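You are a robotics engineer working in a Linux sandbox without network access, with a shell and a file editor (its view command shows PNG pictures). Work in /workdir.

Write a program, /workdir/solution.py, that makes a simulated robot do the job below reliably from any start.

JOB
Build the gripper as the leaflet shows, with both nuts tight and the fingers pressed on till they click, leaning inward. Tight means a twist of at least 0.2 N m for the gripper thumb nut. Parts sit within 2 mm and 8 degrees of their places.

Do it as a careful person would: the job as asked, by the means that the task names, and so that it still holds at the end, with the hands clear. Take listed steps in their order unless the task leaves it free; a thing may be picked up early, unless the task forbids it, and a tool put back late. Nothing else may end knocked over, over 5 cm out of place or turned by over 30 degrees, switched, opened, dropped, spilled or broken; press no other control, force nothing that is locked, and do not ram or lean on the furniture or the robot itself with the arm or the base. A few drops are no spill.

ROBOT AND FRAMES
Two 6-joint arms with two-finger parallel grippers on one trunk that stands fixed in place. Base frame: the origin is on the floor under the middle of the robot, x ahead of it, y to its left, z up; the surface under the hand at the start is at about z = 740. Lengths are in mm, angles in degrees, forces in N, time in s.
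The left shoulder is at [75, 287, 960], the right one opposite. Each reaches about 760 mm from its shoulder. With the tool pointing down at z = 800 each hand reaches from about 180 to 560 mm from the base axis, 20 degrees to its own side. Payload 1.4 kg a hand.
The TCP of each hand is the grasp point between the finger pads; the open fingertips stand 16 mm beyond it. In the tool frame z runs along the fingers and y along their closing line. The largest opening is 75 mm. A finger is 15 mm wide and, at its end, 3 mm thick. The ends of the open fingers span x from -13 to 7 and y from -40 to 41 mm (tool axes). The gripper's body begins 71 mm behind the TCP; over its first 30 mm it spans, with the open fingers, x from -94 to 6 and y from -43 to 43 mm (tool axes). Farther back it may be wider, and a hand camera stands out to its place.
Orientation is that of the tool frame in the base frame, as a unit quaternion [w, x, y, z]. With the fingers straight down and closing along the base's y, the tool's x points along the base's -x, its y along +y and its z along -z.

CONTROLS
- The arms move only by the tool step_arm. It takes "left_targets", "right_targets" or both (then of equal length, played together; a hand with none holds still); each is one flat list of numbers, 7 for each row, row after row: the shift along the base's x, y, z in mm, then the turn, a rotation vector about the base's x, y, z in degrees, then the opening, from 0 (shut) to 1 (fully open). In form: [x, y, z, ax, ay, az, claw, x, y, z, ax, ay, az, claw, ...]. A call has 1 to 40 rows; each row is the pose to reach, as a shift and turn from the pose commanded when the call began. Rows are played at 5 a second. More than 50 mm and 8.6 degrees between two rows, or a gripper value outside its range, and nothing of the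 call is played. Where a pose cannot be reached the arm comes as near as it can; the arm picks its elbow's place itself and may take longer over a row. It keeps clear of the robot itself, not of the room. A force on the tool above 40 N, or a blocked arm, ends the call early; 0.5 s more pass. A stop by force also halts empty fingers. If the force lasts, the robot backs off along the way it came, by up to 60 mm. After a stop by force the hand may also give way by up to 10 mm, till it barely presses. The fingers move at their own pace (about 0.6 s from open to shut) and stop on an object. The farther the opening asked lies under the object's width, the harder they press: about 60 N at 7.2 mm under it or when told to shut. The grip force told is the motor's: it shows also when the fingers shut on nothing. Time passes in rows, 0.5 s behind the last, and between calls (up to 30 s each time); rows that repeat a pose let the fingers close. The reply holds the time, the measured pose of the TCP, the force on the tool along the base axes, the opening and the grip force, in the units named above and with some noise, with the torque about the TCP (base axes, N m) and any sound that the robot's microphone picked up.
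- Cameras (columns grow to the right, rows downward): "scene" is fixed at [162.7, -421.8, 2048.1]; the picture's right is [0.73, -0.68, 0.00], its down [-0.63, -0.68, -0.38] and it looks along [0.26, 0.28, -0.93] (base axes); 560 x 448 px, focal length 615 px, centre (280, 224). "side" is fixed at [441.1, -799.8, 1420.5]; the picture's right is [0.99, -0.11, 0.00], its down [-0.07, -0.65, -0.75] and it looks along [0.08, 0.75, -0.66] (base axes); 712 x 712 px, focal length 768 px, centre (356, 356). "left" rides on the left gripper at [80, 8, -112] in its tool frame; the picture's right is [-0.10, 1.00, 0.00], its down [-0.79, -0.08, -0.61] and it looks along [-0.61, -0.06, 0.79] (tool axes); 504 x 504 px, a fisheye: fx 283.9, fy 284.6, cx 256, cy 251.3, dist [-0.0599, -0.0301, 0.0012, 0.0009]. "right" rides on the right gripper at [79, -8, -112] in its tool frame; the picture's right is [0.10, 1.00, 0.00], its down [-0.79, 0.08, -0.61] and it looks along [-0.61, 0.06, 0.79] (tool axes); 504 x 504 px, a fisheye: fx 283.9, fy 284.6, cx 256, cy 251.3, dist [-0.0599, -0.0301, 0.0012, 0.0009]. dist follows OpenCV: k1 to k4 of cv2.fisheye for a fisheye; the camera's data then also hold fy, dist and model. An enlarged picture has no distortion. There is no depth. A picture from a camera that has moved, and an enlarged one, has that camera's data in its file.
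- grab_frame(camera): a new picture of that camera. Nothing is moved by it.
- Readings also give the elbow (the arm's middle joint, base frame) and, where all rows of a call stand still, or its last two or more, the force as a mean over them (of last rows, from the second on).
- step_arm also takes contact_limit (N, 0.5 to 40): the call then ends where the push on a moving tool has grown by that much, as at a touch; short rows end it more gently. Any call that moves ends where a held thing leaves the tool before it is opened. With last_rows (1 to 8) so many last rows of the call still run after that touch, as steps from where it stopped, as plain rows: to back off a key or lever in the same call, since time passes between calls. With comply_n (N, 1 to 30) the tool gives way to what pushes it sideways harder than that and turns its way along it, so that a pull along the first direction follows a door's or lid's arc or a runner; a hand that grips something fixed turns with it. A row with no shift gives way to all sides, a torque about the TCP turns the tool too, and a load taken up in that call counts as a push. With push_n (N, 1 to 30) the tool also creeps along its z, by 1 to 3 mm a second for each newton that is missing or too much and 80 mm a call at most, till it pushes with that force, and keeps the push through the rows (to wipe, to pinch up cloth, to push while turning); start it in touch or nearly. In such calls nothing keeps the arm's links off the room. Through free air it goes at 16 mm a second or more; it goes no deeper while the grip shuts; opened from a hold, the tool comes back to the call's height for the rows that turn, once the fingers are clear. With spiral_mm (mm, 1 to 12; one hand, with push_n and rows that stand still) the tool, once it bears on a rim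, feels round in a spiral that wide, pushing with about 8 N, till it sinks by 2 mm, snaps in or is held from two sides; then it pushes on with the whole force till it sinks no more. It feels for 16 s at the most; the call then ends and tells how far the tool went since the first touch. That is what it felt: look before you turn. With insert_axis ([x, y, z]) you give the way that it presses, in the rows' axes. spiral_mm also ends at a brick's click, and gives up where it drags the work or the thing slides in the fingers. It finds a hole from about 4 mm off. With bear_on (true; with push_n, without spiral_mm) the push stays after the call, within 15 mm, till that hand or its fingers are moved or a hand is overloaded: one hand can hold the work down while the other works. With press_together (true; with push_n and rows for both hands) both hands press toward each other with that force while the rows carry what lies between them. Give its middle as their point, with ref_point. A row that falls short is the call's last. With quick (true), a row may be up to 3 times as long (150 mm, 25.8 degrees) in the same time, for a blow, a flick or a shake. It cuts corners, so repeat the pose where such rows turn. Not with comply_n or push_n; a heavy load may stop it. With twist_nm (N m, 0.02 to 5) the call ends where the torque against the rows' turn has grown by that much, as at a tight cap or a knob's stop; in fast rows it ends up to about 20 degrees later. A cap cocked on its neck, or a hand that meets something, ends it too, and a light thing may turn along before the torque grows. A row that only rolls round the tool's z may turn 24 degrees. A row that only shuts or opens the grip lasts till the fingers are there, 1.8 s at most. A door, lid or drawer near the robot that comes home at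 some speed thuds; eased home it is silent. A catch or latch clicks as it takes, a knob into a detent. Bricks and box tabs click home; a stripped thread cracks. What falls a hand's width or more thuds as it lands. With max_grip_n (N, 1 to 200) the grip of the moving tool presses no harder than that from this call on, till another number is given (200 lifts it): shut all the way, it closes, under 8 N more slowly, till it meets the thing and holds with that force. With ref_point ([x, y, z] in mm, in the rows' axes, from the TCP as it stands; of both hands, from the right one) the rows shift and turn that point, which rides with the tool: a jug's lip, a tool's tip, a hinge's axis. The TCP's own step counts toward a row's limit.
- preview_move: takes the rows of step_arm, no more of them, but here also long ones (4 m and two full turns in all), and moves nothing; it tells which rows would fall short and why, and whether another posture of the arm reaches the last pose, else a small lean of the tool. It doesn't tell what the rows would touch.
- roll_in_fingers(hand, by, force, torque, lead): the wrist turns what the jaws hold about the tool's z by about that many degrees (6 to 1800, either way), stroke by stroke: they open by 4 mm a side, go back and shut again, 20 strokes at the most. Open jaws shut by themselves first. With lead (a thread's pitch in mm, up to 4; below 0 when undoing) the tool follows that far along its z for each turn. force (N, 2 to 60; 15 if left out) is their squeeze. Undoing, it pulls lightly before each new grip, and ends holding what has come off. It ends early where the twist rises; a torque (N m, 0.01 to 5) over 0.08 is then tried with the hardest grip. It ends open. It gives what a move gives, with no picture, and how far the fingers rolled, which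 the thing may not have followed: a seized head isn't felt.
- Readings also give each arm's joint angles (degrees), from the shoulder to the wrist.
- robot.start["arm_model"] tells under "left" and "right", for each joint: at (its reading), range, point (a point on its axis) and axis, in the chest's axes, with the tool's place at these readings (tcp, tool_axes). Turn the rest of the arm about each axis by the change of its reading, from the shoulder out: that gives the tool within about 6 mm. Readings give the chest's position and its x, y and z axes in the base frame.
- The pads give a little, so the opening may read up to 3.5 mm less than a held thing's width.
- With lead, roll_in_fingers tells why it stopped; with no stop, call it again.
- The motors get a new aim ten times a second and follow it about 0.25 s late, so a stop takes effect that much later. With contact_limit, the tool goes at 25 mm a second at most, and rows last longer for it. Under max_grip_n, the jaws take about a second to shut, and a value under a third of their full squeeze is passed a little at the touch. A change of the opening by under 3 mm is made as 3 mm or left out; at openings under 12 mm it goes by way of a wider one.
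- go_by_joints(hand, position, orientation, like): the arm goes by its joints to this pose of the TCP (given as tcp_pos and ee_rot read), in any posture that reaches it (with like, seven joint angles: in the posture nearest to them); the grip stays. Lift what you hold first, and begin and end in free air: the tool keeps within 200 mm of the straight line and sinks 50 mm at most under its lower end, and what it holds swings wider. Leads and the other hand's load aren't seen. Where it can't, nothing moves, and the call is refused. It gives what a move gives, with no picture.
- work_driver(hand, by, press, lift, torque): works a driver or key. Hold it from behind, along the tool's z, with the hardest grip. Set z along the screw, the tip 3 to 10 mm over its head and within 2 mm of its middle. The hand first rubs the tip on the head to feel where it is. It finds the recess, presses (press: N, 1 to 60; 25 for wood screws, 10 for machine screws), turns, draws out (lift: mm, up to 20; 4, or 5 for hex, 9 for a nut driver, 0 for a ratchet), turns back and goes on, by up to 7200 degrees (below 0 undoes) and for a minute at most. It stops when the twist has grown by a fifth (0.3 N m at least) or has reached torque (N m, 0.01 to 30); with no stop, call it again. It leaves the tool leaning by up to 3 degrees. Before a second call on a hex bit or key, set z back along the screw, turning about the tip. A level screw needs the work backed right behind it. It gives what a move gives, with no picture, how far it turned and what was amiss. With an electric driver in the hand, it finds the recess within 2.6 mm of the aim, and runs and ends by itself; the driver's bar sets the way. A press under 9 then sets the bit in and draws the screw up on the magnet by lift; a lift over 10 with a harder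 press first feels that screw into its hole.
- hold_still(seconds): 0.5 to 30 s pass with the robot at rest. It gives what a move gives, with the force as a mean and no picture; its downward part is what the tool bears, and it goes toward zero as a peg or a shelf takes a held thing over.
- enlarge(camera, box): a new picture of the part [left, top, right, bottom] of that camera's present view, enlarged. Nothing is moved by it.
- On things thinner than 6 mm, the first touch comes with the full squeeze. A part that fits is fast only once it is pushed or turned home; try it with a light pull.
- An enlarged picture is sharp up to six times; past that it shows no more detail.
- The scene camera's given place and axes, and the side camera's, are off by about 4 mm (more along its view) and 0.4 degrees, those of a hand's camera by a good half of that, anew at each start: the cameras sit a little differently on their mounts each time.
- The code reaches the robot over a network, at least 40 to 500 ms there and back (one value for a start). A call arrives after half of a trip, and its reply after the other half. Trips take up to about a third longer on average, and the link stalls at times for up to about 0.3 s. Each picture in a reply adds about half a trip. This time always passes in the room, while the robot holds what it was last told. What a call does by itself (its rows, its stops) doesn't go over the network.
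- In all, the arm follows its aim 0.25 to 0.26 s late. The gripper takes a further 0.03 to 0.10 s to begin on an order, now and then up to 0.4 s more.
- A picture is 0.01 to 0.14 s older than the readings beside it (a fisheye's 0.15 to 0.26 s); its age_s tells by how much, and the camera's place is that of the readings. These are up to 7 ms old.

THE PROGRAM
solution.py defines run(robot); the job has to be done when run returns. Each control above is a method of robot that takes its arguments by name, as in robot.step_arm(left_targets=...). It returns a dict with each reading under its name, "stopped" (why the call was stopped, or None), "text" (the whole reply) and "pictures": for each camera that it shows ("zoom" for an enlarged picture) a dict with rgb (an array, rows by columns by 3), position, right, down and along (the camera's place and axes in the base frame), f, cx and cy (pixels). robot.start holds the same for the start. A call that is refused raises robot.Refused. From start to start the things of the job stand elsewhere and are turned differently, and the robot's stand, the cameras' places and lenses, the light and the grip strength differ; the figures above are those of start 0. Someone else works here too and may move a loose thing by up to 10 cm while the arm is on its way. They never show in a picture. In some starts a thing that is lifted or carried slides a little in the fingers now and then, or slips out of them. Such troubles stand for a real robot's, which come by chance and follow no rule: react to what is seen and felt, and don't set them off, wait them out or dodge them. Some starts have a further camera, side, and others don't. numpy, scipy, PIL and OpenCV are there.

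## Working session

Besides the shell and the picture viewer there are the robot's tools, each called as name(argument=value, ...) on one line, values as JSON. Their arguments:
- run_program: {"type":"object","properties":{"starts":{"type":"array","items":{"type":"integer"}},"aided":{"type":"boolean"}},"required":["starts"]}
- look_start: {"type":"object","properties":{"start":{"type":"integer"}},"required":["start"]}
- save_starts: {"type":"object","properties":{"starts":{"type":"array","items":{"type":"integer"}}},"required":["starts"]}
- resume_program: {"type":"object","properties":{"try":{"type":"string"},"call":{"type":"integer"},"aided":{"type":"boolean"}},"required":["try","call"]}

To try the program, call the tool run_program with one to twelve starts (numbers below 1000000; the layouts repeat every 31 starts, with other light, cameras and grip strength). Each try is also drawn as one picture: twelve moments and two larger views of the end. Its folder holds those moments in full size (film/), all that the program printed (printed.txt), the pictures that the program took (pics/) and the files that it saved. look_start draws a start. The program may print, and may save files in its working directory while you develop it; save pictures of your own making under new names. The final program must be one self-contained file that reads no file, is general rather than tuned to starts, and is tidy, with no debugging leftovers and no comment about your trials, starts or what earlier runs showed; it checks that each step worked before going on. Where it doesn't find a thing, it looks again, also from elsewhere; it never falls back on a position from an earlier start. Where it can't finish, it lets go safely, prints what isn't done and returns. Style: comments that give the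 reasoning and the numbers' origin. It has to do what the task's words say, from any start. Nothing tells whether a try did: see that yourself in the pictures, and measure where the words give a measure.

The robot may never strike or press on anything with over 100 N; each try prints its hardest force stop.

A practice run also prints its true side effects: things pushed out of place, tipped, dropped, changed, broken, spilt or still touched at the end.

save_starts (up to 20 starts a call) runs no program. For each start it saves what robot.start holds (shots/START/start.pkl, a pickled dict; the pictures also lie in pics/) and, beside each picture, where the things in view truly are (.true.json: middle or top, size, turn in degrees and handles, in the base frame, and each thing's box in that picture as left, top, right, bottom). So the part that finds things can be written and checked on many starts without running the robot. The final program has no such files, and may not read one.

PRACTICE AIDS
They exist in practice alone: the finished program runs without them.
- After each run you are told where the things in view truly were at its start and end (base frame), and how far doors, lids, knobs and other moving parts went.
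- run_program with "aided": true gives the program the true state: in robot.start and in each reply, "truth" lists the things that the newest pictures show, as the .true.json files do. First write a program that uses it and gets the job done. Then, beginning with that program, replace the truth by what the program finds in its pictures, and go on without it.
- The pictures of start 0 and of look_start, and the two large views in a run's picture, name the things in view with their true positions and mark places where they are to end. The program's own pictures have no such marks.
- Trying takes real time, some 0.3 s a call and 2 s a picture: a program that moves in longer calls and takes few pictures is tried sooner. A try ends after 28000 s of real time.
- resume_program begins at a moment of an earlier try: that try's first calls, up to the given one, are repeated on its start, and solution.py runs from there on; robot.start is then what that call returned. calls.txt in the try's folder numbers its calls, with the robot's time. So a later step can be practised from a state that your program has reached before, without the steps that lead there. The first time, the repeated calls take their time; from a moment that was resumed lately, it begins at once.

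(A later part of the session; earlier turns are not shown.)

```bash
cd /workdir; cat src/g_arm.py src/j_plan.py
```

```text
from f_belief import *
# ---------------------------------------------------------------------------------------------
# An arm: where its tool truly is, and how to get it to a true pose in spite of soft joints
# ---------------------------------------------------------------------------------------------
class Trouble(Exception):
    """A step went wrong and has to be begun anew."""


class Slipped(Trouble):
    pass


class Stopped(Trouble):
    pass


def take_picture(robot, camera, box=None):
    if box is None:
        return Picture(robot.grab_frame(camera=camera)["pictures"][camera])
    return Picture(robot.enlarge(camera=camera, box=[float(round(v)) for v in box])["pictures"]["zoom"])


class Onlooker:
    """A camera that is fixed in the room."""

    def __init__(self, robot, name, belief):
        self.robot, self.name, self.lens = robot, name, Picture(robot.start["pictures"][name])
        self.camera = Frame(belief, None, self.lens.told, doubts(4, 4, 8, 0.4, 0.4, 0.4))

    def shoot(self, box=None):
        return take_picture(self.robot, self.name, box)

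    def zoom(self, points):
        size = self.lens.size
        pixels = self.lens.project(apply(inv(self.camera.pose), points))
        half = size / 2 * np.clip((np.ptp(pixels, axis=0) / size).max(), 1 / 6, 1)
        middle = np.clip((pixels.min(0) + pixels.max(0)) / 2, half, size - half)
        return self.shoot(np.r_[middle - half, middle + half])

    def tiles(self, points):
        """Pictures that together show these points with some 1.5 pixels to the mm."""
        ahead = apply(inv(self.camera.pose), points)
        pixels = self.lens.project(ahead)
        pixels = pixels[self.lens.shows(pixels, 0)]
        size = self.lens.size / np.clip(1.5 * np.median(ahead[:, 2]) / self.lens.focal[0], 1, 6)
        first = np.minimum(pixels.min(0), self.lens.size - size)
        last = np.maximum(pixels.max(0) - size, first)
        counts = np.ceil((last - first) / (0.94 * size)).astype(int) + 1
        corners = np.array(list(product(*map(np.linspace, first, last, counts))))
        return [self.shoot(np.r_[corner, corner + size]) for corner in corners
                if np.all((pixels >= corner) & (pixels <= corner + size), 1).any()]


WANDER = 0.04         # degrees: what the model of the flaws leaves unexplained in a joint
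PLAY = 0.15           # degrees: the usual backlash to either side
ROW_MM, ROW_DEGREES = 30.0, 7.0      # well within what a row may take
# The robot keeps its hands off its stand. As preview_move tells, that acts like a block that ends
# at this x and z, and like these balls round the hand: x, y, z in the tool frame, and radius.
STAND_X, STAND_Z = 174.0, 857.0
PARK_RADIUS = 230.0
HAND_BALLS = np.array([[-44, 0, -80, 58], [0, 0, 0, 28], [85, 0, -120, 10], [-44, 0, -165, 23]])


class Arm:
    def __init__(self, robot, hand, belief):
        self.robot, self.hand, self.belief = robot, hand, belief
        self.chain = Chain(robot.start, hand)
        self.side = 1 if hand == "left" else -1
        # The flaws, sized from camera views in many postures: each link is off by a millimetre or
        # two, each joint's zero by some degrees, and each joint sags under load and has backlash.
        links = [block_diag(doubts(1.3, 1.3, 1.3), doubts(0.3, 0.3, 0.3) + 3 ** 2 * np.outer(a, a))
                 for a in self.chain.axes]
        self.span = belief.add(block_diag(*links, doubts(1, 1, 1, 0.3, 0.3, 0.3),
                                          doubts(0.01, 0.1, 0.1, 0.4, 0.4, 0.4), doubts(*[PLAY] * 6)))
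        self.wander = belief.add(doubts(*[WANDER] * 6))
        self.lens = Picture(robot.start["pictures"][hand])
        self.mount = inv(self.chain.tool) @ self.lens.told
        self.camera = Frame(belief, self, self.mount, doubts(2.5, 2.5, 3, 0.3, 0.3, 0.3))
        self.q, self.aim = self.chain.at.copy(), self.chain.at.copy()
        self.slack = np.zeros(6)      # where each joint lies in its backlash, from -1 to 1
        self.width = self.opening = min(robot.start[hand + "_width"], MOST_OPENING)
        self.held_width, self.load = None, 0.0
        self.shyness = 20.0           # mm kept from the stand: the readings are off by that much
        self.reply, self.heard = robot.start, []
        self.set_park(0.0)

    def set_park(self, aside):
        """It waits over the mat, with the hand so many mm to the outside of its shoulder."""
        turn = rot(Z * self.side * np.degrees(np.arcsin(aside / PARK_RADIUS)))
        self.parked = pose(self.chain.shoulder * [1, 1, 0] + turn @ [PARK_RADIUS, 0, 990], turn @ rot(Y * 180))

    # ----- where the tool truly is

    def torques(self, q):
        """Gravity's torque on each joint in N m, from a rough guess of the links' masses in kg."""
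        links = self.chain.links(q)
        at = [link[:3, 3] / 1000 for link in links]
        masses = [(1, (at[1] + at[2]) / 2, 1.5), (2, (at[2] + at[3]) / 2, 1.0), (3, at[4], 0.5),
                  (4, at[5], 0.4), (5, apply(links[6], [-44, 0, -90]) / 1000, 0.8), (5, at[6], self.load)]
        moments = np.array([sum(kg * (where - at[j]) for last, where, kg in masses if last >= j)
                            for j in range(6)])
        axes = np.array([link[:3, :3] @ axis for link, axis in zip(links, self.chain.axes)])
        return np.sum(np.cross(moments, -9.81 * Z) * axes, 1)

    def links(self, q):
        flaws = self.belief.mean[self.span].reshape(9, 6)
        extra = flaws[7] * self.torques(q) + flaws[8] * self.slack + self.belief.mean[self.wander]
        return self.chain.links(q + extra, flaws[:7])

    @property
    def pose(self):
        return self.links(self.q)[-1]

    def rates(self, at):
        links, back = self.links(self.q), inv(at)
        joints = self.chain.jacobian(links, at)
        out = np.zeros((6, len(self.belief.mean)))
        out[:, self.span] = np.hstack([carried(back @ link) for link in links]
                                      + [joints * self.torques(self.q), joints * self.slack])
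        out[:, self.wander] = joints
        return out

    @property
    def offsets(self):
        """By how many degrees the joints truly stand beyond their readings."""
        return self.chain.inverse(self.pose)[0] - self.q

    def joints_for(self, tool):
        """The readings at which the tool is truly at that pose, or as near as the arm gets."""
        q = self.chain.inverse(tool)[0] - self.offsets
        low, high = (self.chain.limits + [1.5, -1.5]).T
        low[2] = 21      # the elbow is straight at 14 degrees
        for _ in range(4):
            q = np.clip(q, low, high)
            links = self.links(q)
            weights = np.array([1, 1, 1, 4, 4, 4.0])
            rates = self.chain.jacobian(links, links[-1]) * weights[:, None]
            miss = gap(np.eye(4), inv(links[-1]) @ tool) * weights
            q = q + np.linalg.solve(rates.T @ rates + 0.001 * np.eye(6), rates.T @ miss)
        return np.clip(q, low, high)

    def strain(self, tools, offsets=None):
        """A cost for tool poses near the stand or the end of a joint or of the reach; inf beyond."""
        q, bend = self.chain.inverse(tools)
        offsets = self.offsets if offsets is None else offsets
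        q, bend = q - offsets, np.minimum(bend, bend - offsets[2])
        room = np.minimum(q - self.chain.limits[:, 0], self.chain.limits[:, 1] - q).min(-1)
        balls = tools[..., ::2, :3] @ HAND_BALLS[:, :3].T + tools[..., ::2, 3:] - [[STAND_X], [STAND_Z]]
        spare = (np.linalg.norm(np.maximum(balls, 0), axis=-2) - HAND_BALLS[:, 3]).min(-1) - self.shyness
        cost = (np.maximum(34 - bend, 0) + np.maximum(14 - room, 0) + np.maximum(20 - spare, 0)) / 3
        # Folded up tighter than 135 degrees, the hand nears the arm's own base.
        # A hand with its wrist takes up some 105 mm to all sides of its TCP.
        apart = np.linalg.norm(tools[..., :2, 3] - self.other.parked[:2, 3], axis=-1)
        return np.where((bend > 16) & (bend < 135) & (room > 5) & (spare > 0) & (apart > 230), cost, np.inf)

    def take_joints(self, q):
        change = q - self.q
        self.q = q
        self.slack = np.clip(self.slack - change / PLAY, -1, 1)
        kept = np.exp(-np.abs(change) / 6 - norm(change) / 30)
        self.belief.fade(self.wander, kept, doubts(*WANDER * np.sqrt(1 - kept ** 2)))

    def read(self, reply):
        """The joint angles come rounded to 0.1 degree; the TCP's reading makes them finer."""
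        self.reply, self.width = reply, reply[self.hand + "_width"]
        self.heard += [line for line in reply["text"].splitlines() if line.startswith("heard")]
        w, x, y, z = reply[self.hand + "_ee_rot"]
        told = pose(reply[self.hand + "_tcp_pos"], Rotation.from_quat([x, y, z, w]).as_matrix())
        q = np.array(reply[self.hand + "_joint angles"], float)[JOINTS]
        links = self.chain.links(q)
        weights = 1 / np.array([0.08, 0.08, 0.08, 0.05, 0.05, 0.05])
        rates = self.chain.jacobian(links, links[-1]) * weights[:, None]
        miss = gap(np.eye(4), inv(links[-1]) @ told) * weights
        self.take_joints(q + np.linalg.solve(rates.T @ rates + np.eye(6) / 0.04 ** 2, rates.T @ miss))

    @property
    def force(self):
        return np.array(self.reply[self.hand + "_wrist_force"])

    @property
    def twist(self):
        """The torque on the tool about the upright."""
        return self.reply[self.hand + "_wrist_torque"][2]

    def shoot(self, box=None):
        picture = take_picture(self.robot, self.hand, box)
        q, bend = self.chain.inverse(picture.told @ inv(self.mount))
        if bend > 20:
            self.take_joints(q)
        return picture

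    def zoom(self, points):
        """A picture that is filled by these points of the room. From row 345 down the camera sees
        only its own hand, and near its rim the lens gives no enlargement."""
        size = self.lens.size
        pixels = np.clip(self.lens.project(apply(inv(self.camera.pose), points)), 60, (size[0] - 60, 345))
        half = np.clip(np.ptp(pixels, axis=0).max() / 2 + 14, 42, 190)
        middle = np.clip((pixels.min(0) + pixels.max(0)) / 2, half + 40, size - half - 40)
        return self.shoot(np.r_[middle - half, middle + half])

    # ----- moving

    def play(self, aims, opening=None, pace=1.0, rest=0, **options):
        """Leads the joints' aim through these, in rows as long as pace allows, and rests some rows."""
        if opening is not None:
            self.opening = float(np.clip(opening, 0, MOST_OPENING))
        path = [self.aim]
        for aim in aims:
            start = path[-1]
            tools = [self.chain.forward(start + (aim - start) * s) for s in (0, 0.25, 0.5, 0.75, 1)]
            longest = max(max(norm(g[:3]) / ROW_MM, norm(g[3:]) / ROW_DEGREES)
                          for g in map(gap, tools, tools[1:]))
            count = max(1, int(np.ceil(4 * longest / pace)))
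            path += [start + (aim - start) * (k + 1) / count for k in range(count)]
        path = path[1:] + path[-1:] * rest
        if pace > 1:
            options["quick"] = True
        for first in range(0, len(path), 40):
            rows, origin = path[first:first + 40], self.chain.forward(self.aim)
            targets = [float(v) for q in rows
                       for v in (*gap(origin, self.chain.forward(q)), self.opening / MOST_OPENING)]
            self.read(self.robot.step_arm(**{self.hand + "_targets": targets}, **options))
            is_short = "out of reach" in self.reply["text"]
            self.aim = self.q.copy() if self.reply["stopped"] or is_short else rows[-1]
            # The pads give by up to 3.5 mm.
            if self.held_width and self.width < max(self.held_width - 5, self.held_width / 4):
                raise Slipped("it slipped out of the fingers")
            if self.reply["stopped"]:
                raise Stopped(f"the {self.hand} arm was stopped: {self.reply['stopped']}")
            if is_short:
                self.shyness += 10
                raise Trouble(f"the {self.hand} arm doesn't reach there")

    def follow(self, tools, **options):
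        """Moves the aim as the tool would have to move, which keeps the lead that the joints'
        friction takes up."""
        self.play([self.aim + self.joints_for(tool) - self.q for tool in tools], **options)

    def glide(self, tool, **options):
        """To a true pose along a straight line."""
        start = self.pose
        way = gap(start, tool)
        count = int(np.ceil(max(norm(way[:3]) / 12, norm(way[3:]) / 5, 1)))
        self.follow([moved(start, way * (k + 1) / count) for k in range(count)], **options)

    def miss(self, tool, way=Z):
        """What is left to a pose: how far down against that way, and the rest. Turns under 0.3
        degrees are let be: the wrist sticks that much."""
        miss = gap(self.pose, tool)
        left = -miss[2] / way[2]
        return left, np.r_[miss[:3] + left * way, miss[3:] - np.clip(miss[3:], -0.3, 0.3)]

    def nudge(self, down, aside, way=Z):
        """One short step of the aim. Returns how far the tool went down."""
        here = self.pose
        self.follow([moved(here, aside * [0.6, 0.6, 0.6, 0.4, 0.4, 0.4] - np.r_[down * way, 0, 0, 0])])
        return here[2, 3] - self.pose[2, 3]

    def approach(self, tool, within, way=Z):
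        """Down through free air to a pose, steering by the readings. It never turns back, for at
        each turn the joints stick over some 10 mm of aim; and it keeps higher while it is off."""
        idle, pressed = 0, 0.0
        for _ in range(30):
            left, aside = self.miss(tool, way)
            off = max(norm(aside[:3]), 0.7 * norm(aside[3:]))
            if left < 1.0 and (off < within or idle >= 5 and off < within + 1.5):
                return
            if pressed > 24 or idle > 12:
                break
            idle += left < 1.0
            down = np.clip(min(0.5 * left + 0.6, left - 0.5 * (off - within)), 0, 8)
            pressed = max(0.0, pressed + down - 2.5 * max(self.nudge(down, aside, way), 0))
        self.ease(pressed)
        raise Trouble(f"something is in the {self.hand} hand's way")

    def lower(self, tool, patience, step=1.5, play=0.0, way=Z):
        """Goes down to a pose in short steps, or till the tool bears on something. It doesn't steer
        against misses smaller than play.

        Force readings drown in the joints' friction, so a touch is told by the aim running ahead
        by patience mm (about 1 N each). Returns by how much it did, or 0 if the pose was reached."""
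        pressed = 0.0
        while pressed < patience:
            left, aside = self.miss(tool, way)
            if left < 0.3:
                return 0.0
            aside[:3] *= max(0.0, 1 - play / max(norm(aside[:3]), 1e-9))
            down = min(step, max(1.5, 0.5 * left), left + 0.4)
            pressed = max(0.0, pressed + down - 2.5 * max(self.nudge(down, aside, way), -0.1))
        return pressed

    def ease(self, pressed, keep=0.0):
        """Takes back the push that lower has left."""
        if pressed > keep:
            self.follow([shifted(self.pose, Z * (pressed - keep))])
        return min(pressed, keep)

    def relax(self, lead):
        """Gives the joints' aim this lead over their readings."""
        self.play([self.q + lead])

    def circle(self, radius, twist=0.0):
        """Leads the aim once round a level circle and back, rocking it about the upright."""
        here = self.pose
        sizes = [0.6] + [1.0] * 9 + [0.6, 0.0]
        angles = np.radians(45 * np.arange(len(sizes)))
        self.follow([moved(here, size * np.r_[radius * np.cos(a), radius * np.sin(a), 0, 0, 0,
                                              twist * np.sin(1.5 * a)]) for size, a in zip(sizes, angles)])

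    def open(self, opening):
        self.held_width, self.load = None, 0.0
        self.play([self.aim], opening, rest=1, max_grip_n=200)

    def shut(self, force):
        self.play([self.aim], 0, rest=2, max_grip_n=force)


from i_scene import *
# ---------------------------------------------------------------------------------------------
# Planning: which hand takes a part how, and where it is put down on the way if it has to be
# regripped, turned over or passed to the other hand
# ---------------------------------------------------------------------------------------------
TRANSFER_COST = 12.0      # in the units of Arm.strain
SPOTS = [(x, side * y) for side in (1, -1) for x, y in ((340, 190), (310, 280), (345, 350))] \
    + [(450, 0)]
HAND_CORNERS = np.vstack([apply(place, shape.corners) for shape, place in hand_shapes(np.eye(4), 0)])
ON_JAW = np.arange(len(HAND_CORNERS)) < len(HAND_CORNERS) - len(PALM.corners) - len(CAMERA_ARM.corners)


def lowest(tools, openings):
    """The height of the hand's lowest corner, and of its lowest corner behind the jaws' ends."""
    up = tools[..., 2, :3]
    heights = up @ HAND_CORNERS.T - np.abs(up[..., 1:2]) * np.asarray(openings)[..., None] / 2 * ON_JAW
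    heights = heights + tools[..., 2, 3:]
    return heights.min(-1), heights[..., HAND_CORNERS[:, 2] < -40].min(-1)


def tilt_of(tools):
    return np.degrees(np.arccos(np.clip(-tools[..., 2, 2], -1, 1)))


def way_out(tool):
    """Up, as nearly as the jaws can go without rubbing on what lies between them."""
    return unit(Z - tool[:3, 1] * tool[2, 1])


def posture_costs(arm, tools, widths, floor, rise, most_tilt=62):
    """What it costs to grip at these tool poses and to rise from there; inf where it can't be done."""
    costs = np.full(tools.shape[:-2], np.inf)
    ends, backs = lowest(tools, np.minimum(widths + 8, MOST_OPENING))
    tilts = tilt_of(tools)
    fine = (ends > floor + 0.9) & (backs > floor + 5) & (tilts < most_tilt + 0.5)
    raised = tools[fine]
    raised[:, 2, 3] += rise
    offsets = arm.offsets
    costs[fine] = (np.maximum(arm.strain(tools[fine], offsets), arm.strain(raised, offsets))
                   + tilts[fine] / 15 + np.maximum(floor + 2.2 - ends[fine], 0)
                   + np.maximum(floor + 12 - backs[fine], 0) / 3)
    return costs


def best_opening(tool, width, obstacles):
    """The opening that leaves the most room to both the part and its neighbours, and that room."""
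    margins = [min(margin, (MOST_OPENING - width) / 2) for margin in (8, 5.5, 3.5, 2.5)]
    room, margin = -np.inf, None
    for trial in margins:
        if min(trial, 6) > room:
            left = min(trial, clearance(hand_shapes(tool, width + 2 * trial), obstacles, 6))
            room, margin = max((room, margin), (left, trial), key=lambda pair: pair[0])
    return width + 2 * margin, room


def crowding(tool, width, obstacles):
    room = best_opening(tool, width, obstacles)[1]
    return np.inf if room < 0.8 else 1.5 * max(4.5 - room, 0) + 4 * max(2 - room, 0)


class Transfer:
    """One pick and place. alike is the turn that makes the thing's pose the one meant here; goal
    is the number of the goal that is reached, or None if the thing is only laid down, at place."""

    def __init__(self, thing, arm, alike, grasp, width, pinch, goal, place, cost):
        self.thing, self.arm, self.alike, self.grasp, self.width = thing, arm, alike, grasp, width
        self.pinch, self.axis = pinch
        self.goal, self.place, self.cost = goal, place, cost


def free_spots(scene, thing):
    room = Shape([cylinder(0, 0, 2 * max(thing.shape.radius, 45) + 20, 0, 60)], pitch=10)
    others = scene.obstacles(thing, *scene.children(thing))
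    return [p for p in SPOTS if clearance([(room, level(*p, MAT_Z))], others, 1) > 0]


def waypoints(scene, thing, finishing):
    """For each arm and grasp: the least cost of going on by way of a free spot on the mat, and the
    pose in which the part is then let go. finishing is the cost of going straight to the goal."""
    kind = thing.kind
    grasps, widths, costs, _, _, beside = kind.grasps
    spots = free_spots(scene, thing)
    # A round part on its side might roll away, so it is only ever stood on an end.
    rests = [rest for rest in kind.rests if not kind.is_round or abs(rest[2, 2]) > 0.9]
    places = np.array([level(*spot, MAT_Z, yaw) @ rest
                       for spot in spots for rest in rests for yaw in range(0, 360, 15)])
    tools = places[:, None] @ grasps
    taking = np.array([posture_costs(arm, tools, widths, MAT_Z, 30) for arm in scene.arms])
    # Where the jaws reach under the part, it is let go up to 5 mm over the mat.
    drops = np.clip(MAT_Z + 2.2 - lowest(tools, np.minimum(widths + 8, MOST_OPENING))[0], 0, 5)
    tools[..., 2, 3] += drops
    laying = np.array([posture_costs(arm, tools, widths, MAT_Z, 30) for arm in scene.arms]) + drops
    # A part that is let go 10 degrees off its rest drops onto it; some can't be turned over otherwise.
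    choices = np.c_[np.arange(len(grasps)), beside]
    onward = np.full(finishing.shape, np.inf)
    for _ in range(3):
        rest_of_way = (taking + (costs + np.minimum(finishing, onward))[:, None]).min((0, 2))
        total = laying + rest_of_way[:, None] + TRANSFER_COST
        tipped = total.min(1)[:, choices] + [0, 8, 8]
        onward = tipped.min(2)
    used = choices[np.arange(len(grasps)), tipped.argmin(2)]
    where = np.take_along_axis(total.argmin(1), used, 1)
    return onward, tools[where, used] @ np.linalg.inv(grasps)


def plan(scene, thing, goals, rise):
    """The first transfer of the cheapest way to one of the goals, which are entered from rise mm
    above. None if there is no way."""
    kind, arms = thing.kind, scene.arms
    grasps, widths, costs, pinches, firm, _ = kind.grasps
    others = scene.obstacles(thing)
    picks, puts = (thing.pose @ kind.alike)[:, None] @ grasps, np.array(goals)[:, None] @ grasps
    floor = scene.floor(apply(thing.pose, thing.shape.middle))
    picking = np.array([posture_costs(arm, picks, widths, floor, 25) for arm in arms]) + costs
    putting = np.array([posture_costs(arm, puts, widths, MAT_Z, rise + 15, kind.tilt) for arm in arms])
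    putting += np.where(firm, tilt_of(puts) / 8, np.inf)
    known = {}

    def checked(costs_of_arms, tools, which, grasp):
        """Adds the cost of nearness to other things, which takes time, and so only when asked."""
        key = (id(tools), which, grasp)
        if key in known:
            return True
        known[key] = crowding(tools[which, grasp], widths[grasp], others)
        costs_of_arms[:, which, grasp] += known[key]
        return False

    def cheapest(onward):
        while True:
            total = picking.min(1) + np.minimum(putting.min(1), onward)
            arm, grasp = np.unravel_index(total.argmin(), total.shape)
            if not np.isfinite(total[arm, grasp]):
                return None
            source, goal = picking[arm, :, grasp].argmin(), putting[arm, :, grasp].argmin()
            if putting[arm, goal, grasp] > onward[arm, grasp]:
                goal = None
            if checked(picking, picks, source, grasp) and (goal is None or checked(putting, puts, goal, grasp)):
                return total[arm, grasp], arm, source, grasp, goal

    best, places = cheapest(np.full((2, len(grasps)), np.inf)), None
    if best is None or best[0] > TRANSFER_COST + 4:
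        for arm, goal, grasp in np.argwhere(putting < putting.min() + 8)[:400]:
            checked(putting, puts, goal, grasp)
        onward, places = waypoints(scene, thing, putting.min(1))
        best = cheapest(onward)
    if best is None:
        return None
    cost, arm, source, grasp, goal = best
    return Transfer(thing, arms[arm], kind.alike[source], grasps[grasp], widths[grasp], pinches[grasp], goal,
                    places[arm, grasp] if goal is None else goals[goal], cost)


def within_reach(arm, tool):
    """The pose, drawn toward the shoulder as far as the elbow needs."""
    for _ in range(30):
        if arm.chain.inverse(tool)[1] - max(arm.offsets[2], 0) > 17:
            break
        tool = shifted(tool, 5 * unit((arm.chain.shoulder - tool[:3, 3]) * [1, 1, 0]))
    return tool


def travel(scene, arm, tool, opening=None, pace=1.0):
    """From free air to free air: up no higher than needed, so that a part that slips falls gently,
    over by the joints, and down."""
    held = scene.children(arm)
    load = [part for thing in held for part in scene.shapes_of(thing, thing.local)]
    obstacles = scene.obstacles(*held, *(part for thing in held for part in scene.children(thing)))
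    tops = [apply(place, shape.corners)[:, 2].max() for shape, place in obstacles]
    width = max(arm.width, opening or 0)

    def room(at, enough):
        shapes = hand_shapes(at, width) + [(shape, at @ place) for shape, place in load]
        low = min(apply(place, shape.corners)[:, 2].min() for shape, place in shapes)
        near = [obstacle for obstacle, top in zip(obstacles, tops) if top > low - enough]
        return min(low - MAT_Z - TRAY_FLOOR, clearance(shapes, near, enough))

    start = arm.pose
    lower, upper = sorted((start[2, 3], tool[2, 3]))
    for height in (lower, *(upper + 20 * np.arange(10))):
        ends = [within_reach(arm, shifted(p, Z * max(height - p[2, 3], 0))) for p in (start, tool)]
        first, last = (arm.joints_for(p) for p in ends)
        count = int(max(norm(gap(*ends)[:3]) / 12, np.abs(last - first).max() / 5)) + 2
        # At speed the tool strays some 8 mm from its path; near the ends it is slow and may have
        # less room.
        shares = sorted(np.linspace(0, 1, count + 1)[1:-1], key=lambda s: abs(s - 0.5))
        needs = [min(16, 7 + 3 * count * min(s, 1 - s)) for s in shares]
        if all(room(arm.links(first + (last - first) * s)[-1], need) >= need for s, need in zip(shares, needs)):
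            break
    goal = arm.joints_for(tool)
    easing = [first + (last - first) * s for s in (0.5 / count, 1 - 0.5 / count)]
    # A heavy load hangs some 25 mm under the aim, so the aim keeps its lead.
    lead = (arm.aim - arm.q) * (arm.load > 0)
    arm.play(lead + [first, first, *easing, last, last, (last + goal) / 2, goal], opening, pace, rest=1)
```

```bash
cd /workdir; cat src/i_scene.py src/f_belief.py src/d_parts.py src/h_grasp.py
```

```text
from h_grasp import *
# ---------------------------------------------------------------------------------------------
# The things on the table, and how they are measured with a camera
# ---------------------------------------------------------------------------------------------
KIT = {"body": 1, "servo": 1, "spacer": 2, "frame": 1, "pinion": 1, "slider": 2, "cover": 1, "nut": 2,
       "finger": 2, "tip": 2}
TRAY_FLOOR = 4.0
RIM = Shape([box(-120, 120, -125, 125, 0, 12)], [box(-116, 116, -121, 121, -1, 13)], pitch=4)
# In the right tray the cover lies on two rails, 8 mm over the floor.
RAILS_Y, RAILS_HIGH = 72.0, 8.0
RAILS = Shape([box(x - 3, x + 3, RAILS_Y - 27, RAILS_Y + 27, 4, 4 + RAILS_HIGH) for x in (-50, 50)], pitch=4)
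# Room kept free round the leaflet, which leans back 30 degrees behind the trays, and the robot's stand.
KEEP_OUT = [(Shape([Solid([[x, y, z] for x, z in ((688, 740), (900, 740), (900, 1105))
                           for y in (-600, 600)])], pitch=60), np.eye(4)),
            (Shape([box(-100, STAND_X, -600, 600, 700, STAND_Z)], pitch=60), np.eye(4))]
WALL = Shape([box(0, 900, 0, 50, 0, 600)], pitch=60)


class NotSeen(Trouble):
    pass


class Thing(Frame):
    """A part or a tray. Its parent is None (it lies loose), an arm, or the body it is built into."""

    def __init__(self, belief, name):
        super().__init__(belief, None, np.eye(4), np.eye(6))
        self.name, self.shape, self.kind = name, SHAPES[name], KINDS.get(name)
        self.is_lost = True
        # Blur and shading shift its outline by some 0.2 mm, alike in picture after picture. So it
        # looks nearer or farther than it is by a share, which is an unknown too.
        self.swell_doubt = doubts(0.2 / self.shape.half.mean())
        self.swell = belief.add(self.swell_doubt)

    def hand_over(self, *arguments):
        super().hand_over(*arguments)
        self.belief.fade(self.swell, 0.6, (1 - 0.6 ** 2) * self.swell_doubt)

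    def sliding(self, mm, degrees):
        """The doubt of a thing that lies flat: it may be shifted and turned, but not tipped."""
        is_spinning = self.kind and self.kind.is_round and self.name != "pinion"
        axes = carried(pose(turn=self.pose[:3, :3].T))
        doubt = axes @ doubts(mm, mm, 0.05, 0.05, 0.05, degrees) @ axes.T
        return doubt * np.outer(*[[1, 1, 1, 1, 1, 0.001 if is_spinning else 1]] * 2) + 1e-6 * np.eye(6)

    def lay(self, place, mm, degrees):
        self.put(None, place, np.eye(6))
        self.put(None, place, self.sliding(mm, degrees))
        self.is_lost = False

    def lose(self):
        self.put(None, self.pose, np.eye(6))
        self.is_lost = True

    def distrust(self):
        """A loose thing is to be looked for anew; one that is built in can't have gone far."""
        if self.parent is None:
            self.lose()


class Scene:
    def __init__(self, robot):
        self.robot, self.belief = robot, Belief()
        self.arms = [Arm(robot, hand, self.belief) for hand in ("left", "right")]
        self.arms[0].other, self.arms[1].other = self.arms[::-1]
        self.onlookers = [Onlooker(robot, name, self.belief)
                          for name in ("scene", "side") if name in robot.start["pictures"]]
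        self.trays, self.fixtures = [Thing(self.belief, "tray") for _ in range(2)], list(KEEP_OUT)
        self.kit = [Thing(self.belief, name) for name, count in KIT.items() for _ in range(count)]
        self.body, self.seats = self.kit[0], {}

    @property
    def things(self):
        """The parts whose places are known."""
        return [thing for thing in self.kit if not thing.is_lost]

    @property
    def lost(self):
        return [thing for thing in self.kit if thing.is_lost]

    def children(self, parent):
        return [thing for thing in self.things if thing.parent is parent]

    def shapes_of(self, thing, place):
        """A thing and what is built into it as a list of (shape, pose), were it at that place."""
        return [(thing.shape, place)] + [(t.shape, place @ t.local) for t in self.children(thing)]

    def floor(self, point, name=None):
        """The height of what a loose thing lies on there."""
        if name == "cover" and norm(apply(inv(self.trays[1].pose), point)[:2] - [0, RAILS_Y]) < 30:
            return MAT_Z + TRAY_FLOOR + RAILS_HIGH
        for tray in self.trays:
            if np.all(np.abs(apply(inv(tray.pose), point)[:2]) < tray.shape.half[:2]):
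                return MAT_Z + TRAY_FLOOR
        return MAT_Z

    def obstacles(self, *but):
        things = [thing for thing in self.kit if not thing.is_lost or thing is self.body]
        return ([(thing.shape, thing.pose) for thing in things if thing not in but]
                + [(RIM, tray.pose) for tray in self.trays] + [(RAILS, self.trays[1].pose)] + self.fixtures)

    def relation(self, camera, thing):
        """The pose in which the thing's middle seems to lie in the camera's frame, and its rates."""
        at = thing.pose @ pose(thing.shape.middle)
        where, rates = inv(camera.pose) @ at, thing.rates(at) - camera.rates(at)
        rates[:3, thing.swell] = (where[:3, 3] @ where[:3, :3])[:, None]
        return shifted(where, where[:3, 3] * self.belief.mean[thing.swell]), rates

    def measure(self, camera, pictures, thing, company=(), stray=None, least=0.3, loose=0.0):
        """Fits a thing, with others that keep their places to it within loose mm, and learns from
        that. stray is the doubt of a jump that it may have made. Returns the fit, or None."""
        where, rates = self.relation(camera, thing)
        to_middle = inv(thing.pose @ pose(thing.shape.middle))
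        parts = [(t.shape, to_middle @ t.pose) for t in (thing, *company)]
        screens = [(t.shape, t.pose) for t in self.things if t is not thing and t not in company]
        if camera.parent:
            screens += hand_shapes(camera.parent.pose, camera.parent.width)[:-1]
        screens = [(shape, where @ to_middle @ place) for shape, place in screens]
        # The shapes are true to about 0.12 mm, which a small thing turns into much doubt about its
        # distance and its angles.
        error = 0.12 + loose
        size = max(norm(apply(place, shape.middle)) + shape.radius for shape, place in parts)
        view = unit(inv(where)[:3, 3])
        noise = block_diag(error ** 2 * (np.eye(3) + np.outer(view, view) * (norm(where[:3, 3]) / size / 2) ** 2),
                           np.degrees(error / size) ** 2 * np.eye(3))
        doubt = rates @ self.belief.cov @ rates.T + noise
        fit = locate(pictures, where, parts, screens, doubt, np.zeros(3))
        jumped = False
        if stray is not None:
            wider = doubt + rates[:, thing.span] @ stray @ rates[:, thing.span].T
            other = locate(pictures, where, parts, screens, wider, np.zeros(3))
            jumped = other.quality > fit.quality + 0.03 + 3 / max(other.count, 1)
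            fit = other if jumped else fit
        if fit.quality < least or fit.count < 12:
            return None
        if jumped:
            thing.blur(stray)
        self.belief.learn(lambda: self.relation(camera, thing), noise, fit)
        return fit

    def calibrate_mount(self, arm):
        """Finds how the hand's camera sits, from the open jaws in its picture."""
        tool = Frame(self.belief, arm, np.eye(4), 1e-9 * np.eye(6))
        tool.shape, tool.swell = Shape([box(-1, 1, -1, 1, -1, 1)]), self.belief.add(doubts(0.002))
        jaws = hand_shapes(np.eye(4), arm.width)[:2]
        ends = apply(arm.pose, [[0, y * (arm.width / 2 + 8), z] for y in (-1, 1) for z in (16, -35)])
        pictures = [arm.zoom(ends)]
        where, rates = self.relation(arm.camera, tool)
        noise = doubts(0.15, 0.1, 0.15, 0.1, 0.1, 0.1)
        screens = [(Shape([box(-94, 10, -62, 62, -250, -48)], pitch=60), where)]
        fit = locate(pictures, where, jaws, screens, rates @ self.belief.cov @ rates.T + noise, np.zeros(3))
        if fit.quality > 0.3:
            self.belief.learn(lambda: self.relation(arm.camera, tool), noise, fit)
        return fit


from e_kin import *
# ---------------------------------------------------------------------------------------------
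# What is known only roughly (the arms' flaws, the cameras' mounts, the things' places) is held in
# one extended Kalman filter, so that every picture improves all that it bears on.
# ---------------------------------------------------------------------------------------------
class Belief:
    def __init__(self):
        self.mean, self.cov = np.zeros(0), np.zeros((0, 0))

    def add(self, doubt):
        """Makes room for more unknowns and tells where they are."""
        first = len(self.mean)
        self.mean, self.cov = np.r_[self.mean, np.zeros(len(doubt))], block_diag(self.cov, doubt)
        return slice(first, len(self.mean))

    def fade(self, span, kept, doubt):
        """Some unknowns have drifted: a share of their values is kept, and doubt is added."""
        kept = np.broadcast_to(kept, len(doubt))
        self.mean[span] *= kept
        self.cov[span] *= kept[:, None]
        self.cov[:, span] *= kept
        self.cov[span, span] += doubt

    def replace(self, span, rates, doubt):
        """Some unknowns give way to new ones, which depend on all the old ones by these rates."""
        shared = rates @ self.cov
        self.cov[span], self.cov[:, span] = shared, shared.T
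        self.cov[span, span] = shared @ rates.T + doubt
        self.mean[span] = 0

    def learn(self, relation, noise, fit):
        """Takes in a fit. relation() gives the expected pose in the camera's frame and its rates."""
        before = self.mean.copy()
        for _ in range(3):
            where, rates = relation()
            doubt = rates @ self.cov @ rates.T + noise
            gain = self.cov @ np.linalg.solve(doubt, rates).T
            miss = gap(np.eye(4), inv(where) @ fit.where)
            self.mean = before + gain @ (miss + rates @ (self.mean - before))
        left = np.linalg.inv(np.linalg.inv(doubt) + fit.information)
        self.cov = self.cov - gain @ (doubt - left) @ gain.T
        self.cov = (self.cov + self.cov.T) / 2


class Frame:
    """A pose that rides with a parent (None: the room) and is known within some doubt."""

    def __init__(self, belief, parent, local, doubt):
        self.belief, self.span = belief, belief.add(doubt)
        self.parent, self.nominal = parent, local

    def put(self, parent, local, doubt):
        self.parent, self.nominal = parent, local
        self.belief.fade(self.span, 0.0, doubt)

    def hand_over(self, parent, place, kept, doubt):
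        """It now lies at that place of the room and rides with another parent. kept maps its old
        error against that parent to the new one, and doubt is added, both in the room's axes."""
        axes = carried(pose(turn=place[:3, :3]))
        rates = self.rates(place) - (parent.rates(place) if parent else 0)
        self.belief.replace(self.span, axes.T @ kept @ axes @ rates, axes.T @ doubt @ axes)
        self.parent, self.nominal = parent, inv(parent.pose) @ place if parent else place

    def in_own_axes(self, doubt, about):
        """A doubt that is given in the room's axes, with its turns about a point of the room."""
        rates = carried(inv(self.pose) @ pose(about))
        return rates @ doubt @ rates.T

    def blur(self, doubt):
        self.belief.fade(self.span, 1.0, doubt)

    @property
    def local(self):
        return self.nominal @ displaced(self.belief.mean[self.span])

    @property
    def pose(self):
        return self.parent.pose @ self.local if self.parent else self.local

    def rates(self, at):
        """How a frame that rides with this one, and now lies at that pose, moves with the unknowns."""
        out = self.parent.rates(at) if self.parent else np.zeros((6, len(self.belief.mean)))
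        out[:, self.span] += carried(inv(at) @ self.pose)
        return out


from c_view import *
# ---------------------------------------------------------------------------------------------
# The kit. Sizes in mm, measured by fitting these shapes to enlarged pictures of the parts.
# Each frame has z up as the part is built in, with its origin in the part's underside.
# ---------------------------------------------------------------------------------------------
STUD_X = 66.0
TOOTH_PITCH = np.pi * 1.5      # module 1.5: the pinion has 16 teeth and is 27 mm across


def plate(height, holes):
    """The guide frame and the cover share the body's outline and its two stud holes."""
    for_studs = [cylinder(x, 0, 8.8, 0, height) for x in (-STUD_X, STUD_X)]
    return Shape([box(-76, 76, -29, 29, 0, height, 4, 0.3)], holes + for_studs, pitch=3)


def slider():
    """Its origin lies under the post; the rack runs toward -x."""
    teeth = [Prism([[x - 1.7, 13.87], [x - 0.5, 10.5], [x + 0.5, 10.5], [x + 1.7, 13.87]], 0, 10)
             for x in -9.55 - TOOTH_PITCH * np.arange(9)]
    return Shape([box(-7, 7, -8, 13.87, 0, 10), box(-51, 7, 13.87, 22, 0, 10),
                  box(-6.6, 6.6, -7, 7, 10, 17.8, 0.8, 0.8),
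                  box(-5.4, 5.4, -6, 6, 17.8, 30.8, 1, 1)] + teeth, pitch=1.5)


def pinion():
    tooth = [[9.6, -1.55], [13.4, -0.52], [13.4, 0.52], [9.6, 1.55]]
    teeth = [Prism(tooth, 0, 10, frame=level(0, 0, 0, 22.5 * k)) for k in range(16)]
    return Shape([cylinder(0, 0, 20.25, 0, 10)] + teeth, [cylinder(0, 0, 6.3, 0, 10)], pitch=2.5)


def finger():
    """Its origin lies under the socket; it leans toward -x."""
    on_edge = pose(turn=np.c_[X, Z, -Y])
    bend = [[-9, 20], [9, 20], [-2, 36], [-14, 36], [-14, 30]]
    return Shape([box(-9, 9, -10, 10, 0, 20, 0.4, 0.3), Prism(bend, -10, 10, 0, 0.3, on_edge),
                  box(-11, -5, -7, 7, 36, 57, 1, 1)], [box(-5.8, 5.8, -6.4, 6.4, 0, 14)],
                 [box(-9, 9, -10, 10, 14.1, 14.11)], pitch=1.5)


def tip():
    """Ribs stand out of its wide faces, and a groove runs round under its top."""
    return Shape([box(-6.55, 6.55, -10.5, 10.5, 0, 26, 1.6, 1.6),
                  box(-6.8, 6.8, -8.3, 8.3, 3.5, 23.4, 1.15, 1.15)], [box(-3.3, 3.3, -7.3, 7.3, 0, 22)],
                 [box(-6.55, 6.55, -10.5, 10.5, 22.8, 22.81, 1.6)], pitch=1.5)


SHAPES = {
    "body": Shape([box(-76, 76, -29, 29, 8, 40, 4, 0.3), cylinder(0, 0, 83.8, 0.3, 7.3, 0.8)]
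                  + [cylinder(x, 0, 7.85, 40, 88.3, 1.6) for x in (-STUD_X, STUD_X)],
                  [box(-30.4, 10.4, -10.4, 10.4, 16, 40)], pitch=3),
    "servo": Shape([box(-20, 20, -10, 10, 0, 35.7, 1, 1), cylinder(10, 0, 5.8, 35.7, 52, 1.5)],
                   seams=[box(-20.1, 20.1, -10.1, 10.1, 12.3, 24.2, 1)]),
    "spacer": Shape([cylinder(0, 0, 16, 0, 12, 0.5)], [cylinder(0, 0, 8.8, 0, 12)]),
    "frame": plate(16.5, [box(-41, 41, -22.4, 22.4, 6, 16.5), cylinder(0, 0, 9, 0, 6)]),
    "pinion": pinion(),
    "slider": slider(),
    "cover": plate(5.8, [box(x, x + 29.6, -7.5, 7.5, 0, 5.8) for x in (-41.6, 12)]),
    "nut": Shape([cylinder(0, 0, 25.3, 4, 14), cylinder(0, 0, 14, 0, 4)],
                 [cylinder(0, 0, 9.6, 9, 14)]),
    "finger": finger(),
    "tip": tip(),
    "tray": Shape([box(-120, 120, -125, 125, 0, 12, 10, 1)],
                  [box(-117, 117, -122, 122, 4, 12, 8)], pitch=6),
}

# The robot's hand in its tool frame, measured the same way.
MOST_OPENING = 75.0
JAW_END = 16.0       # the jaws end this far beyond the TCP
PAD_X = -1.0         # the middle of their ends


def jaw(side, sections, pitch):
    """Sections are (z, back x, front x, thickness); the pad lies in y = 0."""
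    rings = [[[x, side * y, z] for x in (back, front) for y in (0, thick)]
             for z, back, front, thick in sections]
    return Shape([Solid(a + b) for a, b in zip(rings, rings[1:])], pitch=pitch)


JAW_SECTIONS = [(JAW_END, -5.8, 5.4, 2.65), (-10.6, -26.3, 6.3, 7.4), (-50, -51.7, 6.3, 23.6)]
JAWS = {side: jaw(side, JAW_SECTIONS, 2) for side in (-1, 1)}
JAW_ROOTS = {side: jaw(side, [(-44, -48, 7, 21), (-58, -94, 7, 25), (-71, -94, 7, 25)], 12)
             for side in (-1, 1)}
PALM = Shape([box(-94, 8, -50, 50, -105, -62), box(-94, -10, -34, 34, -200, -105)], pitch=12)
CAMERA_ARM = Shape([box(70, 104, -24, 24, -137, -102), box(-10, 70, -12, 12, -138, -112)], pitch=12)


def hand_shapes(tool, opening):
    """The hand as a list of (shape, pose)."""
    jaws = [(shapes[side], tool @ pose(Y * side * opening / 2))
            for shapes in (JAWS, JAW_ROOTS) for side in (-1, 1)]
    return jaws + [(PALM, tool), (CAMERA_ARM, tool)]


from g_arm import *
# ---------------------------------------------------------------------------------------------
# How each part can be held, how it can lie, and which of its poses look and fit alike
# ---------------------------------------------------------------------------------------------
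MAT_Z = 740.0
LEANS = (0, 4, -4, 7, -7, 10, -10)


def turns(count, flip=False):
    about_z = [level(0, 0, 0, 360 * k / count) for k in range(count)]
    return about_z + [p @ pose(Z * flip, rot(X * 180)) for p in about_z if flip]


class Kind:
    """A kind of part. Each hold is (point between two faces, closing axis, width, depths that the
    jaws' ends may reach beyond that point, leans of the closing axis, cost). force is the grip in N,
    tilt the most that the tool may be off the upright when the part is built in. The lesser holds
    are off its middle or weak, and only serve to move it."""

    def __init__(self, name, alike, weight_at, force, tilt, holds, lesser=(), mass=0.0):
        self.name, self.shape, self.alike, self.mass = name, SHAPES[name], np.array(alike), mass
        self.weight_at, self.force, self.tilt = np.array(weight_at, float), force, tilt
        self.holds, self.firm = holds + list(lesser), len(holds)
        self.is_round = len(alike) >= 16
        self._grasps = self._rests = None

    @property
    def grasps(self):
        """Tool poses in the part's frame, with their widths, costs, pinched points, firmness, and
        for each the two grasps that come 10 degrees further round (itself where there is none)."""
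        if self._grasps is None:
            found, numbers = [], {}
            for hold, (point, axis, width, depths, leans, cost) in enumerate(self.holds):
                first = -Z if abs(axis @ Z) < 0.5 else X
                for side, depth, lean, step in product((1, -1), depths, leans, range(36)):
                    along = rot(axis * 10 * step) @ first
                    turn = np.c_[np.cross(side * axis, along), side * axis, along]
                    straight = pose(point - turn @ [PAD_X, 0, JAW_END - depth], turn)
                    # With a lean, the higher jaw still has to reach that depth.
                    deeper = width / 2 * abs(np.tan(np.radians(lean)))
                    tool = turned(straight, turn[:, 0] * lean, np.array(point, float))
                    tool = shifted(tool, tool[:3, 2] * deeper)
                    if clearance(hand_shapes(straight, width + 7), [(self.shape, np.eye(4))], 2) >= 1.5:
                        numbers[hold, side, depth, lean, step] = len(found)
                        found.append((tool, width, cost + abs(lean) / 2 + depths.index(depth),
                                      (point, axis), hold < self.firm))
            beside = [[numbers.get((*key[:4], (key[4] + by) % 36), number) for by in (-1, 1)]
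                      for key, number in numbers.items()]
            self._grasps = [np.array(column, float) for column in zip(*found)] + [np.array(beside)]
        return self._grasps

    @property
    def rests(self):
        """The poses in which it lies still on z = 0, with its weight over the origin; upright first."""
        if self._rests is None:
            corners, self._rests = self.shape.corners, []
            downs = [-Z, Z] + ([X] if self.is_round else list(Solid(corners).normals))
            for down in downs:
                lie = Rotation.align_vectors([-Z], [down])[0].as_matrix()
                points = (corners - self.weight_at) @ lie.T
                foot = points[points[:, 2] < points[:, 2].min() + 0.05, :2]
                rolls = self.is_round and down is X
                if not rolls and (np.linalg.matrix_rank(foot - foot[0], 0.1) < 2
                                  or ConvexHull(foot).equations[:, 2].max() > 0.12 * points[:, 2].min()):
                    continue
                known = [(rest @ self.alike)[:, 2, :3] for rest in self._rests]
                if not any((ups @ lie[2]).max() > 0.999 for ups in known):
                    self._rests.append(pose(-lie @ self.weight_at - Z * points[:, 2].min(), lie))
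        return self._rests


BETWEEN_TEETH = rot(Z * 11.25) @ Y
KINDS = {kind.name: kind for kind in (
    Kind("body", turns(1), (0, 0, 22), 60, 35,
         [((0, 0, 26), Y, 58, (9, 5), LEANS, 0)], mass=0.85),
    Kind("servo", turns(1), (0, 0, 18), 30, 20,
         [((0, 0, 31), Y, 20, (3.5,), (0,), 0), ((0, 0, 31), X, 40, (3.5,), (0,), 3)],
         [((0, 0, 19), Y, 20, (5,), (0,), 2), ((0, 0, 19), X, 40, (5,), (0,), 3)]),
    Kind("spacer", turns(24, 12), (0, 0, 6), 25, 20,
         [((0, 0, 6), Y, 16, (3.5, 2), (0,), 0)]),
    Kind("frame", turns(2), (0, 0, 7), 40, 20,
         [((0, 0, 10), Y, 58, (6, 2), LEANS, 0)],
         [((0, y, 13), Y, 6.6, (4.5,), LEANS, 2) for y in (-25.7, 25.7)]),
    Kind("pinion", turns(16, 10), (0, 0, 5), 25, 20,
         [((0, 0, 5), BETWEEN_TEETH, 26.5, (2.5, 1), (0,), 0)]),
    Kind("slider", turns(1), (-13, 10, 8), 30, 20,
         [((0, 0, 25), Y, 12, (4.5,), (0,), 0), ((0, 0, 25), X, 10.8, (4.5,), (0,), 0)],
         [((0, 7, 5), Y, 30, (2.5,), (0,), 4), ((-22, 18, 5), Z, 10, (2,), (0,), 4)]),
    Kind("cover", turns(2), (0, 0, 2.9), 40, 10,
         [((0, 0, 2.9), Y, 58, (1.6,), LEANS, 0)],
         [((x, y, 2.9), Y, 21.5, (4, 1.6), LEANS, 2) for x in (-26.8, 26.8) for y in (-18.25, 18.25)]),
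    Kind("nut", turns(24), (0, 0, 8), 30, 1,
         [((0, 0, 9), Y, 25.3, (4.5,), (0,), 0)]),
    Kind("finger", turns(1), (-3, 0, 22), 50, 20,
         [((-5, 0, 28), Y, 20, (8,), (0,), 0)],
         [((-8, 0, 47), X, 6, (8, 4.5), (0,), 1), ((0, 0, 10), X, 18, (5,), (0,), 3)]),
    Kind("tip", turns(2), (0, 0, 14), 20, 20,
         [((0, 0, 16), Y, 21, (8, 4), (0,), 0), ((0, 0, 16), X, 13, (8, 4), (0,), 3)]),
)}
```

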